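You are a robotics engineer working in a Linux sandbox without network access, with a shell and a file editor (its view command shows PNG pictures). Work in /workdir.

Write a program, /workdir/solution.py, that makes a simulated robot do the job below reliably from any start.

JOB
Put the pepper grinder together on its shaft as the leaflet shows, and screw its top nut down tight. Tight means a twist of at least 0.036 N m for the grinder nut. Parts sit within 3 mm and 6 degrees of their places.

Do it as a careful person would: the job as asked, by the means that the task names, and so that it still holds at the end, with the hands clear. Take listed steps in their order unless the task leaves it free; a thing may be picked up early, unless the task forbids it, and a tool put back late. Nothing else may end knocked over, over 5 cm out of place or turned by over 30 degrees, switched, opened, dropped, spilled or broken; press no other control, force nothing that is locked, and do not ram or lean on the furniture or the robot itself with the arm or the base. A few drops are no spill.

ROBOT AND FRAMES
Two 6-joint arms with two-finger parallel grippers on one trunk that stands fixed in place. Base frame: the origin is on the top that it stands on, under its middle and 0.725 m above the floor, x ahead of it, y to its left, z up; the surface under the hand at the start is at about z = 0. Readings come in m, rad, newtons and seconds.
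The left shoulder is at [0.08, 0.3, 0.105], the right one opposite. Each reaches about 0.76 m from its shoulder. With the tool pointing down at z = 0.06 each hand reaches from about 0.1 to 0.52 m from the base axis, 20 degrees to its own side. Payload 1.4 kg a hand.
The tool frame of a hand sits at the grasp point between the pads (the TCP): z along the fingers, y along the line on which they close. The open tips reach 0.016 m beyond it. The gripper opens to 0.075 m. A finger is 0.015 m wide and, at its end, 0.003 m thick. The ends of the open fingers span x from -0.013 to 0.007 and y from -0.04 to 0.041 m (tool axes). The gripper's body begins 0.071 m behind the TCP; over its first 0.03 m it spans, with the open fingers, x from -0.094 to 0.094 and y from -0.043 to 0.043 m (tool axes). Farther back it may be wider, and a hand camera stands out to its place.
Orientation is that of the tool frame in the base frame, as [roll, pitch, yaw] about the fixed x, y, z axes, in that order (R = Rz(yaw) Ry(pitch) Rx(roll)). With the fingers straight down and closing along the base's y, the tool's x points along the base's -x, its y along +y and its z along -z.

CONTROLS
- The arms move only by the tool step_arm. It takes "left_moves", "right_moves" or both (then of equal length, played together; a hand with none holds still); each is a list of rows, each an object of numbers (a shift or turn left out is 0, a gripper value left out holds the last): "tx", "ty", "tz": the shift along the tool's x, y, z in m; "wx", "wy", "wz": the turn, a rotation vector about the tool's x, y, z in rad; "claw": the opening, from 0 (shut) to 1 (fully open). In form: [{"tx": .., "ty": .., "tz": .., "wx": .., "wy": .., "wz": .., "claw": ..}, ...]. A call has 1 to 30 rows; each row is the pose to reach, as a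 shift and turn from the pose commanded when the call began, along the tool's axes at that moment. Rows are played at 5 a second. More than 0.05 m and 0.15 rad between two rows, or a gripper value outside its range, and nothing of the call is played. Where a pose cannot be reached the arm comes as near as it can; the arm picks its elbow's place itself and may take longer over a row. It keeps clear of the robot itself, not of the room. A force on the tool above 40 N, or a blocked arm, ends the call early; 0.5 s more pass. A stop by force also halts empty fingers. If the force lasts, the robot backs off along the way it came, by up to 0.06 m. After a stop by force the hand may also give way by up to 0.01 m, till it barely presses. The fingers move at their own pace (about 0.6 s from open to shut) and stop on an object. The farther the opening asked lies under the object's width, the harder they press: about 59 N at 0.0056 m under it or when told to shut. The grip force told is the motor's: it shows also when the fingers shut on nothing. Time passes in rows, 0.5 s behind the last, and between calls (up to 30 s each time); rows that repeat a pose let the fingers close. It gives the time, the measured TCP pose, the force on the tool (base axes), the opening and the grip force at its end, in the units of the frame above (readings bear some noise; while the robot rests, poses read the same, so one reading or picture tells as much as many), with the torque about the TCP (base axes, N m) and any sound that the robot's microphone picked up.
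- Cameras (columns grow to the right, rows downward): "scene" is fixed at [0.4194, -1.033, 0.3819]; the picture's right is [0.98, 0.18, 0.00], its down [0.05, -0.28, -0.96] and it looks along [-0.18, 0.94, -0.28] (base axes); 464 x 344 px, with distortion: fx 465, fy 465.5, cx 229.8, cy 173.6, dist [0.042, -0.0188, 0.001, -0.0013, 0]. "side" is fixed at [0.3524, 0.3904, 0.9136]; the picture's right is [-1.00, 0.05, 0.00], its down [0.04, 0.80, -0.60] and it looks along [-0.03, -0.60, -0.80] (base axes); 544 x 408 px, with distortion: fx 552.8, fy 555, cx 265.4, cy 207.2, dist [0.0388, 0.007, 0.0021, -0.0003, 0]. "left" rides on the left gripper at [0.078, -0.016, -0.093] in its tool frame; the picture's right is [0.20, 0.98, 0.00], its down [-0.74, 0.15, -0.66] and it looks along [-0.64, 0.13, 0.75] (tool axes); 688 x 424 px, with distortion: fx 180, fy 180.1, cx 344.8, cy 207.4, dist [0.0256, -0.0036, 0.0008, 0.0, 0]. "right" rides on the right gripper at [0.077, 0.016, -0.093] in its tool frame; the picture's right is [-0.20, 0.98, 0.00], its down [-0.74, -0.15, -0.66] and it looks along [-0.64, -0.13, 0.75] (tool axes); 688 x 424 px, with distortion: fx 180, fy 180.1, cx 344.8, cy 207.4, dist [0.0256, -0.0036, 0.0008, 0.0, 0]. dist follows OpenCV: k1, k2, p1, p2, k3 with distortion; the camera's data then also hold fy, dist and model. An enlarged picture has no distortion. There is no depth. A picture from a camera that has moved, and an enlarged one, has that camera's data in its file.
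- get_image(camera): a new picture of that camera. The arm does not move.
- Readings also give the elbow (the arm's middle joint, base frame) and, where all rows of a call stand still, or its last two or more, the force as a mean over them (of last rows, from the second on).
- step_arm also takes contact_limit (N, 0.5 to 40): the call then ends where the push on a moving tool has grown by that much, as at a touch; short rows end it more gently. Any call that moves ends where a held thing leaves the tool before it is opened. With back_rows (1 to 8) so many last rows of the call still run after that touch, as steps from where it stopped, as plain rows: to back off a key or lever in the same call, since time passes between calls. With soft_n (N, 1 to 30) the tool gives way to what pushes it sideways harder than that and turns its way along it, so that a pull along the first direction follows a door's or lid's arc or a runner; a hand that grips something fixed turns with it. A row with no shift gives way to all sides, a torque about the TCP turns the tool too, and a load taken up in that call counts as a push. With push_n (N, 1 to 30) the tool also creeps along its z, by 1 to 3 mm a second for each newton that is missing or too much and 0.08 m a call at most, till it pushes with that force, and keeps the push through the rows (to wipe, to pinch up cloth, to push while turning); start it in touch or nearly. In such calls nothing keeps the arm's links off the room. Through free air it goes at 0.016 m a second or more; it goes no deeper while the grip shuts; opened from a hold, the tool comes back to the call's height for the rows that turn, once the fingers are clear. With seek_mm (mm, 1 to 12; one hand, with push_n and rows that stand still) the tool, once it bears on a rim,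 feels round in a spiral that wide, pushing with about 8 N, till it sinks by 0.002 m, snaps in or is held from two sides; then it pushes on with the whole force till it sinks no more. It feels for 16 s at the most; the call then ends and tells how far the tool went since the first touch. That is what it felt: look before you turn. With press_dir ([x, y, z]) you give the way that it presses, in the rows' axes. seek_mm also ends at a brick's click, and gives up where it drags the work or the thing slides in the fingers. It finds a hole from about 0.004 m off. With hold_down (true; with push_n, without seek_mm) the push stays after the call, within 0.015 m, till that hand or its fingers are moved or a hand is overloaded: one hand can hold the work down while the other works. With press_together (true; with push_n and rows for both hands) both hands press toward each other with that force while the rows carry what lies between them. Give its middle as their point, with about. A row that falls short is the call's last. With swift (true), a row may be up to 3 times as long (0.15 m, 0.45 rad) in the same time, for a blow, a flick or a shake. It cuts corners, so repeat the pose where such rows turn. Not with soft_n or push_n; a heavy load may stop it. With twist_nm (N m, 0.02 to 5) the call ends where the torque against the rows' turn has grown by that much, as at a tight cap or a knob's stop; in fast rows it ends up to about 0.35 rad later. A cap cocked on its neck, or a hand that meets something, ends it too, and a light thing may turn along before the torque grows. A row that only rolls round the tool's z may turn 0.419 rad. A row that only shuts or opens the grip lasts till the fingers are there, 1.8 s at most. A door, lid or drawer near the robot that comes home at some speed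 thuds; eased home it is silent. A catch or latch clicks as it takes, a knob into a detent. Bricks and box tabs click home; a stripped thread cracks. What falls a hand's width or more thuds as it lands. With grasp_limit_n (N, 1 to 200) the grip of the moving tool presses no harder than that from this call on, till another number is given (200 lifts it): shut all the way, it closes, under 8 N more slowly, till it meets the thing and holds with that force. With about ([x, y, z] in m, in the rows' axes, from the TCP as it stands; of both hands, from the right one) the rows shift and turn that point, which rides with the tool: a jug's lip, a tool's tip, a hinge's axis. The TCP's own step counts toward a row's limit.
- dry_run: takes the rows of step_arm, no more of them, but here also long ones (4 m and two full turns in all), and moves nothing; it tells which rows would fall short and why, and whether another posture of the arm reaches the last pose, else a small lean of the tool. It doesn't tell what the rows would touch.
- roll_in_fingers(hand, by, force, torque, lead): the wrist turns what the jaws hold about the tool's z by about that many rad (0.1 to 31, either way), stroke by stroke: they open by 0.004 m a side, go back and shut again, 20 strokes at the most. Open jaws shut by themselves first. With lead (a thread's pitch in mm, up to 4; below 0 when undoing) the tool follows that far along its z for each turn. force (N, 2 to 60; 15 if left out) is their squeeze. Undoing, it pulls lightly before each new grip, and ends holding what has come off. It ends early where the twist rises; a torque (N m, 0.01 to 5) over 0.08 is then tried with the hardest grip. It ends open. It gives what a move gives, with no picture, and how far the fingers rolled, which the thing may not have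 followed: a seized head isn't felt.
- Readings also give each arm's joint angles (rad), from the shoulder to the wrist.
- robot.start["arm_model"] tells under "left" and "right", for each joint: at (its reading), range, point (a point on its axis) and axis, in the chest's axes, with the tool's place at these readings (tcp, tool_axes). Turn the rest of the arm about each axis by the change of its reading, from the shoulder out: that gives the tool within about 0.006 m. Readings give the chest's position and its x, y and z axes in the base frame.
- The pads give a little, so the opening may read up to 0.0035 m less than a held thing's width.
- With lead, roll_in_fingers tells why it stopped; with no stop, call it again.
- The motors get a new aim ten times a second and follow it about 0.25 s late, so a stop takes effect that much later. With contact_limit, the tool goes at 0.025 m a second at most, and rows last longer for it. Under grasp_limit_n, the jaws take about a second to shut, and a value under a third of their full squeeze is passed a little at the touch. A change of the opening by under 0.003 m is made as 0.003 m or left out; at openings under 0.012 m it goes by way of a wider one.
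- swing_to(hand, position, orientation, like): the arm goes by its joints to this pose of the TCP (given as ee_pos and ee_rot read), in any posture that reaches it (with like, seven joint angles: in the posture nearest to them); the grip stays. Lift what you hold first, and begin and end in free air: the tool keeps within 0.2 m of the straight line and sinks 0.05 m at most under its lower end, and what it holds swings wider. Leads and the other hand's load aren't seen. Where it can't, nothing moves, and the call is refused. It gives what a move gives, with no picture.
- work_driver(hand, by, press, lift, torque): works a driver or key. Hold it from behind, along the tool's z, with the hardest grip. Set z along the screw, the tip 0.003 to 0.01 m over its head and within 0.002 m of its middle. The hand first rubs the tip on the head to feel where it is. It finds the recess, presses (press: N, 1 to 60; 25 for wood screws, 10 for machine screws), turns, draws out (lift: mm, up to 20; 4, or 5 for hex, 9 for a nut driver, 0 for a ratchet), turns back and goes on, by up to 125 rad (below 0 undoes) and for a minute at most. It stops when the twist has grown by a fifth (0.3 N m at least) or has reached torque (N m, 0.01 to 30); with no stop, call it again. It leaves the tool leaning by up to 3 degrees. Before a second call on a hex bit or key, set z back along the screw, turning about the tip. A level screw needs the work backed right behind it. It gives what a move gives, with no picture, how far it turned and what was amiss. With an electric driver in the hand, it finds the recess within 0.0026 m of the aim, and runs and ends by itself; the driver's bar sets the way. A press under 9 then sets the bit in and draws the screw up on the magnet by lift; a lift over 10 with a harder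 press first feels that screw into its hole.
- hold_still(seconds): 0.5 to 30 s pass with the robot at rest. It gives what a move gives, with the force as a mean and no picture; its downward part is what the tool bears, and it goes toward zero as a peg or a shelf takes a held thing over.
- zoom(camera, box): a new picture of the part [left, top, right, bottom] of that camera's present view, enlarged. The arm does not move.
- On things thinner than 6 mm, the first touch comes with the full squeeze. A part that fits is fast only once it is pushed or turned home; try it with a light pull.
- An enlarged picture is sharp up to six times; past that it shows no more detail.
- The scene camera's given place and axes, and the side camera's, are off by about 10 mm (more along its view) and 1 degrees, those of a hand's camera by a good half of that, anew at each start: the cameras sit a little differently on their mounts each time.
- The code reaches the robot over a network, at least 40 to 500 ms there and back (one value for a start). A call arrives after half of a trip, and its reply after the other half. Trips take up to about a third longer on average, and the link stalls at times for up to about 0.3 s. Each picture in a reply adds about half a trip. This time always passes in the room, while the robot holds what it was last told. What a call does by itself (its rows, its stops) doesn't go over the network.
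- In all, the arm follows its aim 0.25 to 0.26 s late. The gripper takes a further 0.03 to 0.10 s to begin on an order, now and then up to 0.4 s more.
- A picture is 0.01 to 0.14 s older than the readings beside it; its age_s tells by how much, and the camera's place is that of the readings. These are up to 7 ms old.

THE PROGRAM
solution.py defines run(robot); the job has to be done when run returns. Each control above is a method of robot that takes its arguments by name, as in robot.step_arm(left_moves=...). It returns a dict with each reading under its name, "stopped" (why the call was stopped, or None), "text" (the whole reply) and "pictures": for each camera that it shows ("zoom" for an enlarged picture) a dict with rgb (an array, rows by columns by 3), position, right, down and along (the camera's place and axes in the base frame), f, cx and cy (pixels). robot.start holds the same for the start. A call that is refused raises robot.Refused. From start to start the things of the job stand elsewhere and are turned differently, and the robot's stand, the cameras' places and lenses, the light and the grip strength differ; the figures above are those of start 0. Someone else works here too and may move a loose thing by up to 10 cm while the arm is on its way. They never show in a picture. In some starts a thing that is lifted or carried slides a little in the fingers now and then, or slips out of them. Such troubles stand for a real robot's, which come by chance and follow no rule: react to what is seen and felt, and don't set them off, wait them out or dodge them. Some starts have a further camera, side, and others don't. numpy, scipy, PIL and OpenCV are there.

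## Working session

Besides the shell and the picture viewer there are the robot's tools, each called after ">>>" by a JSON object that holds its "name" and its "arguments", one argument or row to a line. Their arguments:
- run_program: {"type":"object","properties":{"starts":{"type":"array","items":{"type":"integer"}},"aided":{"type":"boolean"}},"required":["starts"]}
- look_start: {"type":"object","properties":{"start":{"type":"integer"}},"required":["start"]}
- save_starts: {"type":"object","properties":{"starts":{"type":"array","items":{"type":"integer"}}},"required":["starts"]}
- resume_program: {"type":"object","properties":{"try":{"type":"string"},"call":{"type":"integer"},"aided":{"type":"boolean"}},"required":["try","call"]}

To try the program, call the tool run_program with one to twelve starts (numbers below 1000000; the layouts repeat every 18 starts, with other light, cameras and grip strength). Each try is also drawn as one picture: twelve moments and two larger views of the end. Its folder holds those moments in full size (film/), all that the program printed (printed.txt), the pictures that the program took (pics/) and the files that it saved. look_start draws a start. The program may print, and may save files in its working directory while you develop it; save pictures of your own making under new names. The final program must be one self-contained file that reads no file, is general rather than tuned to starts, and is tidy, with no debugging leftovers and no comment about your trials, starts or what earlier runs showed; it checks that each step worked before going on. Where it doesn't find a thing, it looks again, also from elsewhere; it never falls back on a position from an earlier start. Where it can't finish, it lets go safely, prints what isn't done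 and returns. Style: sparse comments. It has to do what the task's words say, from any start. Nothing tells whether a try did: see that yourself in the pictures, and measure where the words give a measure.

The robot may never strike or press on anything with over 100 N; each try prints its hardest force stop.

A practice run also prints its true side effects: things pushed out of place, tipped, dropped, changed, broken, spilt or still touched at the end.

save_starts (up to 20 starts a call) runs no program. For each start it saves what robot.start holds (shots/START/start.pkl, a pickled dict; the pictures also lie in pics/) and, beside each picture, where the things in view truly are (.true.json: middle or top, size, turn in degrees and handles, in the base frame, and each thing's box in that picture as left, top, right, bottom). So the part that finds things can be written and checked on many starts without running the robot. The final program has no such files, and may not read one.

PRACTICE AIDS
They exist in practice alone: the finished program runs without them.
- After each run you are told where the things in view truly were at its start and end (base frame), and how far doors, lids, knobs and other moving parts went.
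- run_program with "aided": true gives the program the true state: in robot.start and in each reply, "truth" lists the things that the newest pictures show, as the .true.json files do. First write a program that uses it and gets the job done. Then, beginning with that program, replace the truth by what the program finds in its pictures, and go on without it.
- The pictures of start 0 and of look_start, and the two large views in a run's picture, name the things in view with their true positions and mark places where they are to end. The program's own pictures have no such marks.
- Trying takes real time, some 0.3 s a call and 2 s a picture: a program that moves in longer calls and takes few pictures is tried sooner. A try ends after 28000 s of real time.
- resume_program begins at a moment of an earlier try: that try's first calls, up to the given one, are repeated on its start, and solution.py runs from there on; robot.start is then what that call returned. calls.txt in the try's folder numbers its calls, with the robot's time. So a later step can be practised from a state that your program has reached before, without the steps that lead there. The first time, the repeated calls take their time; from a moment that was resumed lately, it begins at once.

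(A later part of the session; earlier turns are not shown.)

>>> {"name": "run_program", "arguments": {
  "starts": [90,91,92,97,88,89,96,85],
  "aided": true
}}

```text
start 90: the program ran to its end; ended at 999 s after 617 calls; force stops 0; side effects: none; picture: runs/026_start90/film.png
truly, at the start (base frame, m): grinding cone middle [0.371, -0.392, 0.022], turned 109.0 degrees; grinding ring middle [0.518, -0.272, 0.021], turned 83.0 degrees; grinder barrel middle [0.255, -0.075, 0.05], turned 110.0 degrees; shaft guide middle [0.356, -0.278, 0.02], turned -123.0 degrees; drive collar middle [0.374, -0.042, 0.02], turned -102.0 degrees; grinder head middle [0.438, -0.18, 0.028], turned -60.0 degrees; grinder nut middle [0.281, -0.32, 0.021], turned -179.0 degrees; grinder foot middle [0.332, -0.163, 0.08], turned -45.0 degrees; grinder board middle [0.325, -0.17, 0.006], turned -45.0 degrees; utility room door lever middle [0.416, 0.549, 0.296], turned to -0.0 degrees (shut 0.0, open 40.0); grinder leaflet middle [0.537, 0.018, 0.133], turned -47.0 degrees
truly, at the end (base frame, m): grinding cone middle [0.335, -0.164, 0.036], turned 101.0 degrees; grinding ring middle [0.336, -0.164, 0.035], turned 50.0 degrees; grinder barrel middle [0.336, -0.163, 0.063], turned 98.0 degrees; shaft guide middle [0.335, -0.163, 0.1], turned -139.0 degrees; drive collar middle [0.335, -0.163, 0.116], turned -118.0 degrees; grinder head middle [0.334, -0.164, 0.123], turned -86.0 degrees; grinder nut middle [0.335, -0.164, 0.147], turned 156.0 degrees; utility room door lever middle [0.416, 0.549, 0.296], turned to -0.0 degrees (shut 0.0, open 40.0); grinder leaflet middle [0.537, 0.018, 0.133], turned -47.0 degrees; grinder foot middle [0.335, -0.164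, 0.08], turned -71.0 degrees
truly, parts that move: utility room door lever turns from 0 (shut) to 40 (open) degrees: -0 at the start, -0 to -0 on the way, -0 at the end
The grinder is put together and its nut is tight.

start 91: the program ran to its end; ended at 855 s after 580 calls; force stops 0; side effects: none; picture: runs/026_start91/film.png
truly, at the start (base frame, m): grinding cone middle [0.28, -0.141, 0.022], turned -104.0 degrees; grinding ring middle [0.412, -0.223, 0.021], turned -30.0 degrees; grinder barrel middle [0.395, -0.004, 0.05], turned 24.0 degrees; shaft guide middle [0.286, -0.259, 0.02], turned 68.0 degrees; drive collar middle [0.259, 0.13, 0.02], turned -75.0 degrees; grinder head middle [0.448, -0.164, 0.028], turned 117.0 degrees; grinder nut middle [0.139, -0.016, 0.021], turned 45.0 degrees; grinder foot middle [0.332, -0.092, 0.08], turned -45.0 degrees; grinder board middle [0.325, -0.099, 0.006], turned -45.0 degrees; grinder leaflet middle [0.511, 0.106, 0.133], turned -47.0 degrees
truly, at the end (base frame, m): grinding cone middle [0.338, -0.083, 0.036], turned -115.0 degrees; grinding ring middle [0.338, -0.083, 0.035], turned -94.0 degrees; grinder barrel middle [0.337, -0.082, 0.063], turned 28.0 degrees; shaft guide middle [0.337, -0.082, 0.1], turned 97.0 degrees; drive collar middle [0.337, -0.082, 0.116], turned -36.0 degrees; grinder head middle [0.337, -0.082, 0.123], turned 115.0 degrees; grinder nut middle [0.337, -0.082, 0.147], turned -63.0 degrees; grinder leaflet middle [0.511, 0.106, 0.133], turned -47.0 degrees; grinder foot middle [0.337, -0.082, 0.08], turned -65.0 degrees; grinder board middle [0.325, -0.099, 0.006], turned -45.0 degrees
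truly, parts that move: utility room door lever turns from 0 (shut) to 40 (open) degrees: -0 at the start, -0 to -0 on the way, -0 at the end
The grinder is put together and its nut is tight.

start 92: the program ran to its end; ended at 1132 s after 607 calls; force stops 2, the hardest at 50 N; side effects: none; picture: runs/026_start92/film.png
truly, at the start (base frame, m): grinding cone middle [0.233, -0.217, 0.022], turned 108.0 degrees; grinding ring middle [0.492, -0.173, 0.021], turned -78.0 degrees; grinder barrel middle [0.183, 0.03, 0.05], turned -124.0 degrees; shaft guide middle [0.418, -0.377, 0.008], turned -71.0 degrees; drive collar middle [0.221, -0.076, 0.02], turned -131.0 degrees; grinder head middle [0.385, -0.103, 0.028], turned -176.0 degrees; grinder nut middle [0.293, -0.364, 0.009], turned -93.0 degrees; grinder foot middle [0.297, -0.127, 0.08], turned -45.0 degrees; grinder board middle [0.29, -0.134, 0.006], turned -45.0 degrees; grinder leaflet middle [0.511, 0.039, 0.133], turned -48.0 degrees
truly, at the end (base frame, m): grinding cone middle [0.304, -0.124, 0.036], turned 71.0 degrees; grinding ring middle [0.305, -0.125, 0.035], turned -110.0 degrees; grinder barrel middle [0.305, -0.126, 0.063], turned 122.0 degrees; shaft guide middle [0.305, -0.124, 0.1], turned -60.0 degrees; drive collar middle [0.304, -0.124, 0.116], turned -150.0 degrees; grinder head middle [0.304, -0.124, 0.123], turned 77.0 degrees; grinder nut middle [0.304, -0.124, 0.147], turned -100.0 degrees; grinder leaflet middle [0.511, 0.039, 0.133], turned -48.0 degrees; grinder foot middle [0.304, -0.124, 0.08], turned -71.0 degrees; grinder board middle [0.29, -0.134, 0.006], turned -45.0 degrees
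truly, parts that move: utility room door lever turns from 0 (shut) to 40 (open) degrees: -0 at the start, -0 to -0 on the way, -0 at the end
Setback: the arm was stopped
Setback: the arm was stopped
The grinder is put together and its nut is tight.

start 97: the program ran to its end; ended at 747 s after 545 calls; force stops 0; side effects: none; picture: runs/026_start97/film.png
truly, at the start (base frame, m): grinding cone middle [0.279, -0.202, 0.022], turned -124.0 degrees; grinding ring middle [0.5, -0.153, 0.021], turned 28.0 degrees; grinder barrel middle [0.457, -0.078, 0.05], turned 86.0 degrees; shaft guide middle [0.394, -0.316, 0.02], turned 13.0 degrees; drive collar middle [0.412, 0.017, 0.02], turned -31.0 degrees; grinder head middle [0.313, -0.078, 0.028], turned 156.0 degrees; grinder nut middle [0.499, -0.408, 0.009], turned -95.0 degrees; grinder foot middle [0.403, -0.163, 0.08], turned -45.0 degrees; grinder board middle [0.396, -0.17, 0.006], turned -45.0 degrees; grinder leaflet middle [0.541, 0.068, 0.133], turned -44.0 degrees
truly, at the end (base frame, m): grinding cone middle [0.405, -0.159, 0.036], turned -97.0 degrees; grinding ring middle [0.406, -0.159, 0.035], turned -47.0 degrees; grinder barrel middle [0.405, -0.159, 0.063], turned 100.0 degrees; shaft guide middle [0.405, -0.158, 0.1], turned 12.0 degrees; drive collar middle [0.405, -0.158, 0.116], turned -41.0 degrees; grinder head middle [0.405, -0.158, 0.123], turned 155.0 degrees; grinder nut middle [0.405, -0.158, 0.147], turned -35.0 degrees; grinder leaflet middle [0.541, 0.068, 0.133], turned -44.0 degrees
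truly, parts that move: utility room door lever turns from 0 (shut) to 40 (open) degrees: -0 at the start, -0 to -0 on the way, -0 at the end
The grinder is put together and its nut is tight.

start 88: the program ran to its end; ended at 864 s after 622 calls; force stops 0; side effects: none; picture: runs/026_start88/film.png
truly, at the start (base frame, m): grinding cone middle [0.466, -0.366, 0.022], turned -105.0 degrees; grinding ring middle [0.518, -0.33, 0.021], turned 57.0 degrees; grinder barrel middle [0.263, 0.01, 0.026], turned -140.0 degrees; shaft guide middle [0.332, -0.272, 0.02], turned 99.0 degrees; drive collar middle [0.515, -0.26, 0.02], turned 87.0 degrees; grinder head middle [0.59, -0.224, 0.028], turned 59.0 degrees; grinder nut middle [0.276, -0.181, 0.021], turned 5.0 degrees; grinder foot middle [0.438, -0.198, 0.08], turned -45.0 degrees; grinder board middle [0.431, -0.205, 0.006], turned -45.0 degrees; utility room door lever middle [0.522, 0.514, 0.296], turned to -0.0 degrees (shut 0.0, open 40.0); grinder leaflet middle [0.669, -0.058, 0.133], turned -45.0 degrees
truly, at the end (base frame, m): grinding cone middle [0.441, -0.197, 0.036], turned -116.0 degrees; grinding ring middle [0.441, -0.197, 0.035], turned 38.0 degrees; grinder barrel middle [0.441, -0.197, 0.063], turned 22.0 degrees; shaft guide middle [0.441, -0.197, 0.1], turned 98.0 degrees; drive collar middle [0.441, -0.197, 0.116], turned 84.0 degrees; grinder head middle [0.441, -0.197, 0.123], turned 56.0 degrees; grinder nut middle [0.441, -0.197, 0.147], turned 44.0 degrees; utility room door lever middle [0.522, 0.514, 0.296], turned to -0.0 degrees (shut 0.0, open 40.0); grinder leaflet middle [0.669, -0.058, 0.133], turned -45.0 degrees
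truly, parts that move: utility room door lever turns from 0 (shut) to 40 (open) degrees: -0 at the start, -0 to -0 on the way, -0 at the end
The grinder is put together and its nut is tight.

start 89: the program ran to its end; ended at 853 s after 657 calls; force stops 0; side effects: none; picture: runs/026_start89/film.png
truly, at the start (base frame, m): grinding cone middle [0.3, -0.106, 0.01], turned 139.0 degrees; grinding ring middle [0.27, 0.157, 0.021], turned 17.0 degrees; grinder barrel middle [0.246, 0.051, 0.05], turned 75.0 degrees; shaft guide middle [0.48, -0.08, 0.02], turned -140.0 degrees; drive collar middle [0.292, 0.107, 0.02], turned 18.0 degrees; grinder head middle [0.521, 0.183, 0.028], turned -28.0 degrees; grinder nut middle [0.375, -0.023, 0.021], turned -126.0 degrees; grinder leaflet middle [0.415, 0.353, 0.133], turned -1.0 degrees; grinder foot middle [0.35, 0.07, 0.08], turned 0.0 degrees; grinder board middle [0.35, 0.06, 0.006], turned 0.0 degrees
truly, at the end (base frame, m): grinding cone middle [0.355, 0.072, 0.036], turned 109.0 degrees; grinding ring middle [0.355, 0.073, 0.035], turned 51.0 degrees; grinder barrel middle [0.354, 0.073, 0.063], turned 104.0 degrees; shaft guide middle [0.355, 0.073, 0.1], turned -109.0 degrees; drive collar middle [0.355, 0.073, 0.116], turned -1.0 degrees; grinder head middle [0.356, 0.073, 0.123], turned -116.0 degrees; grinder nut middle [0.356, 0.072, 0.147], turned -167.0 degrees; grinder leaflet middle [0.415, 0.353, 0.133], turned -1.0 degrees; grinder foot middle [0.356, 0.072, 0.08], turned -26.0 degrees; grinder board middle [0.35, 0.06, 0.006], turned 0.0 degrees
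The grinder is put together and its nut is tight.

start 96: the program ran to its end; ended at 516 s after 413 calls; force stops 4, the hardest at 46 N; side effects: none; picture: runs/026_start96/film.png
truly, at the start (base frame, m): grinding cone middle [0.378, -0.051, 0.022], turned 26.0 degrees; grinding ring middle [0.651, 0.079, 0.021], turned 167.0 degrees; grinder barrel middle [0.341, 0.114, 0.05], turned -85.0 degrees; shaft guide middle [0.501, -0.084, 0.02], turned -88.0 degrees; drive collar middle [0.275, 0.22, 0.008], turned -141.0 degrees; grinder head middle [0.507, 0.158, 0.028], turned 67.0 degrees; grinder nut middle [0.416, -0.104, 0.009], turned -99.0 degrees; grinder leaflet middle [0.449, 0.349, 0.133], turned -1.0 degrees; grinder foot middle [0.45, 0.07, 0.08], turned 0.0 degrees; grinder board middle [0.45, 0.06, 0.006], turned 0.0 degrees
truly, at the end (base frame, m): grinding cone middle [0.451, 0.07, 0.036], turned 105.0 degrees; grinding ring middle [0.452, 0.071, 0.035], turned 104.0 degrees; grinder barrel middle [0.451, 0.07, 0.064], turned -119.0 degrees; shaft guide middle [0.451, 0.071, 0.1], turned -88.0 degrees; drive collar middle [0.289, 0.232, 0.008], turned 147.0 degrees; grinder head middle [0.507, 0.158, 0.028], turned 67.0 degrees; grinder nut middle [0.416, -0.104, 0.009], turned -99.0 degrees; grinder foot middle [0.451, 0.07, 0.08], turned -1.0 degrees; grinder board middle [0.45, 0.06, 0.006], turned 0.0 degrees; grinder leaflet middle [0.449, 0.349, 0.133], turned -1.0 degrees
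Setback: the arm was stopped
Setback: there is no way to grip the collar
Setback: the part is not to be seen between the fingers
Setback: the part is not to be seen between the fingers
Setback: the part is not to be seen between the fingers
Setback: the part is not to be seen between the fingers
Setback: the part is not to be seen between the fingers
Setback: the part is not to be seen between the fingers
Setback: the part is not to be seen between the fingers
Setback: the part is not to be seen between the fingers
Stopped: the part is not to be seen between the fingers
Not done: collar, head, nut

start 85: the program ran to its end; ended at 1100 s after 813 calls; force stops 0; side effects: none; picture: runs/026_start85/film.png
truly, at the start (base frame, m): grinding cone middle [0.278, -0.021, 0.022], turned 29.0 degrees; grinding ring middle [0.551, 0.035, 0.021], turned -104.0 degrees; grinder barrel middle [0.407, 0.148, 0.05], turned -142.0 degrees; shaft guide middle [0.537, -0.102, 0.015], turned -146.0 degrees; drive collar middle [0.338, 0.07, 0.02], turned 36.0 degrees; grinder head middle [0.633, 0.189, 0.028], turned -112.0 degrees; grinder nut middle [0.411, -0.118, 0.009], turned -132.0 degrees; grinder leaflet middle [0.487, 0.346, 0.133], turned -1.0 degrees; grinder foot middle [0.45, 0.07, 0.08], turned 0.0 degrees; grinder board middle [0.45, 0.06, 0.006], turned 0.0 degrees
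truly, at the end (base frame, m): grinding cone middle [0.466, 0.07, 0.036], turned 79.0 degrees; grinding ring middle [0.466, 0.07, 0.035], turned -99.0 degrees; grinder barrel middle [0.465, 0.07, 0.063], turned 156.0 degrees; shaft guide middle [0.465, 0.071, 0.1], turned -179.0 degrees; drive collar middle [0.465, 0.071, 0.116], turned -38.0 degrees; grinder head middle [0.464, 0.071, 0.123], turned 175.0 degrees; grinder nut middle [0.465, 0.07, 0.147], turned 116.0 degrees
Setback: the part is not to be seen between the fingers
Setback: the part is not to be seen between the fingers
Setback: the ring is not where it was
The grinder is put together and its nut is tight.
```

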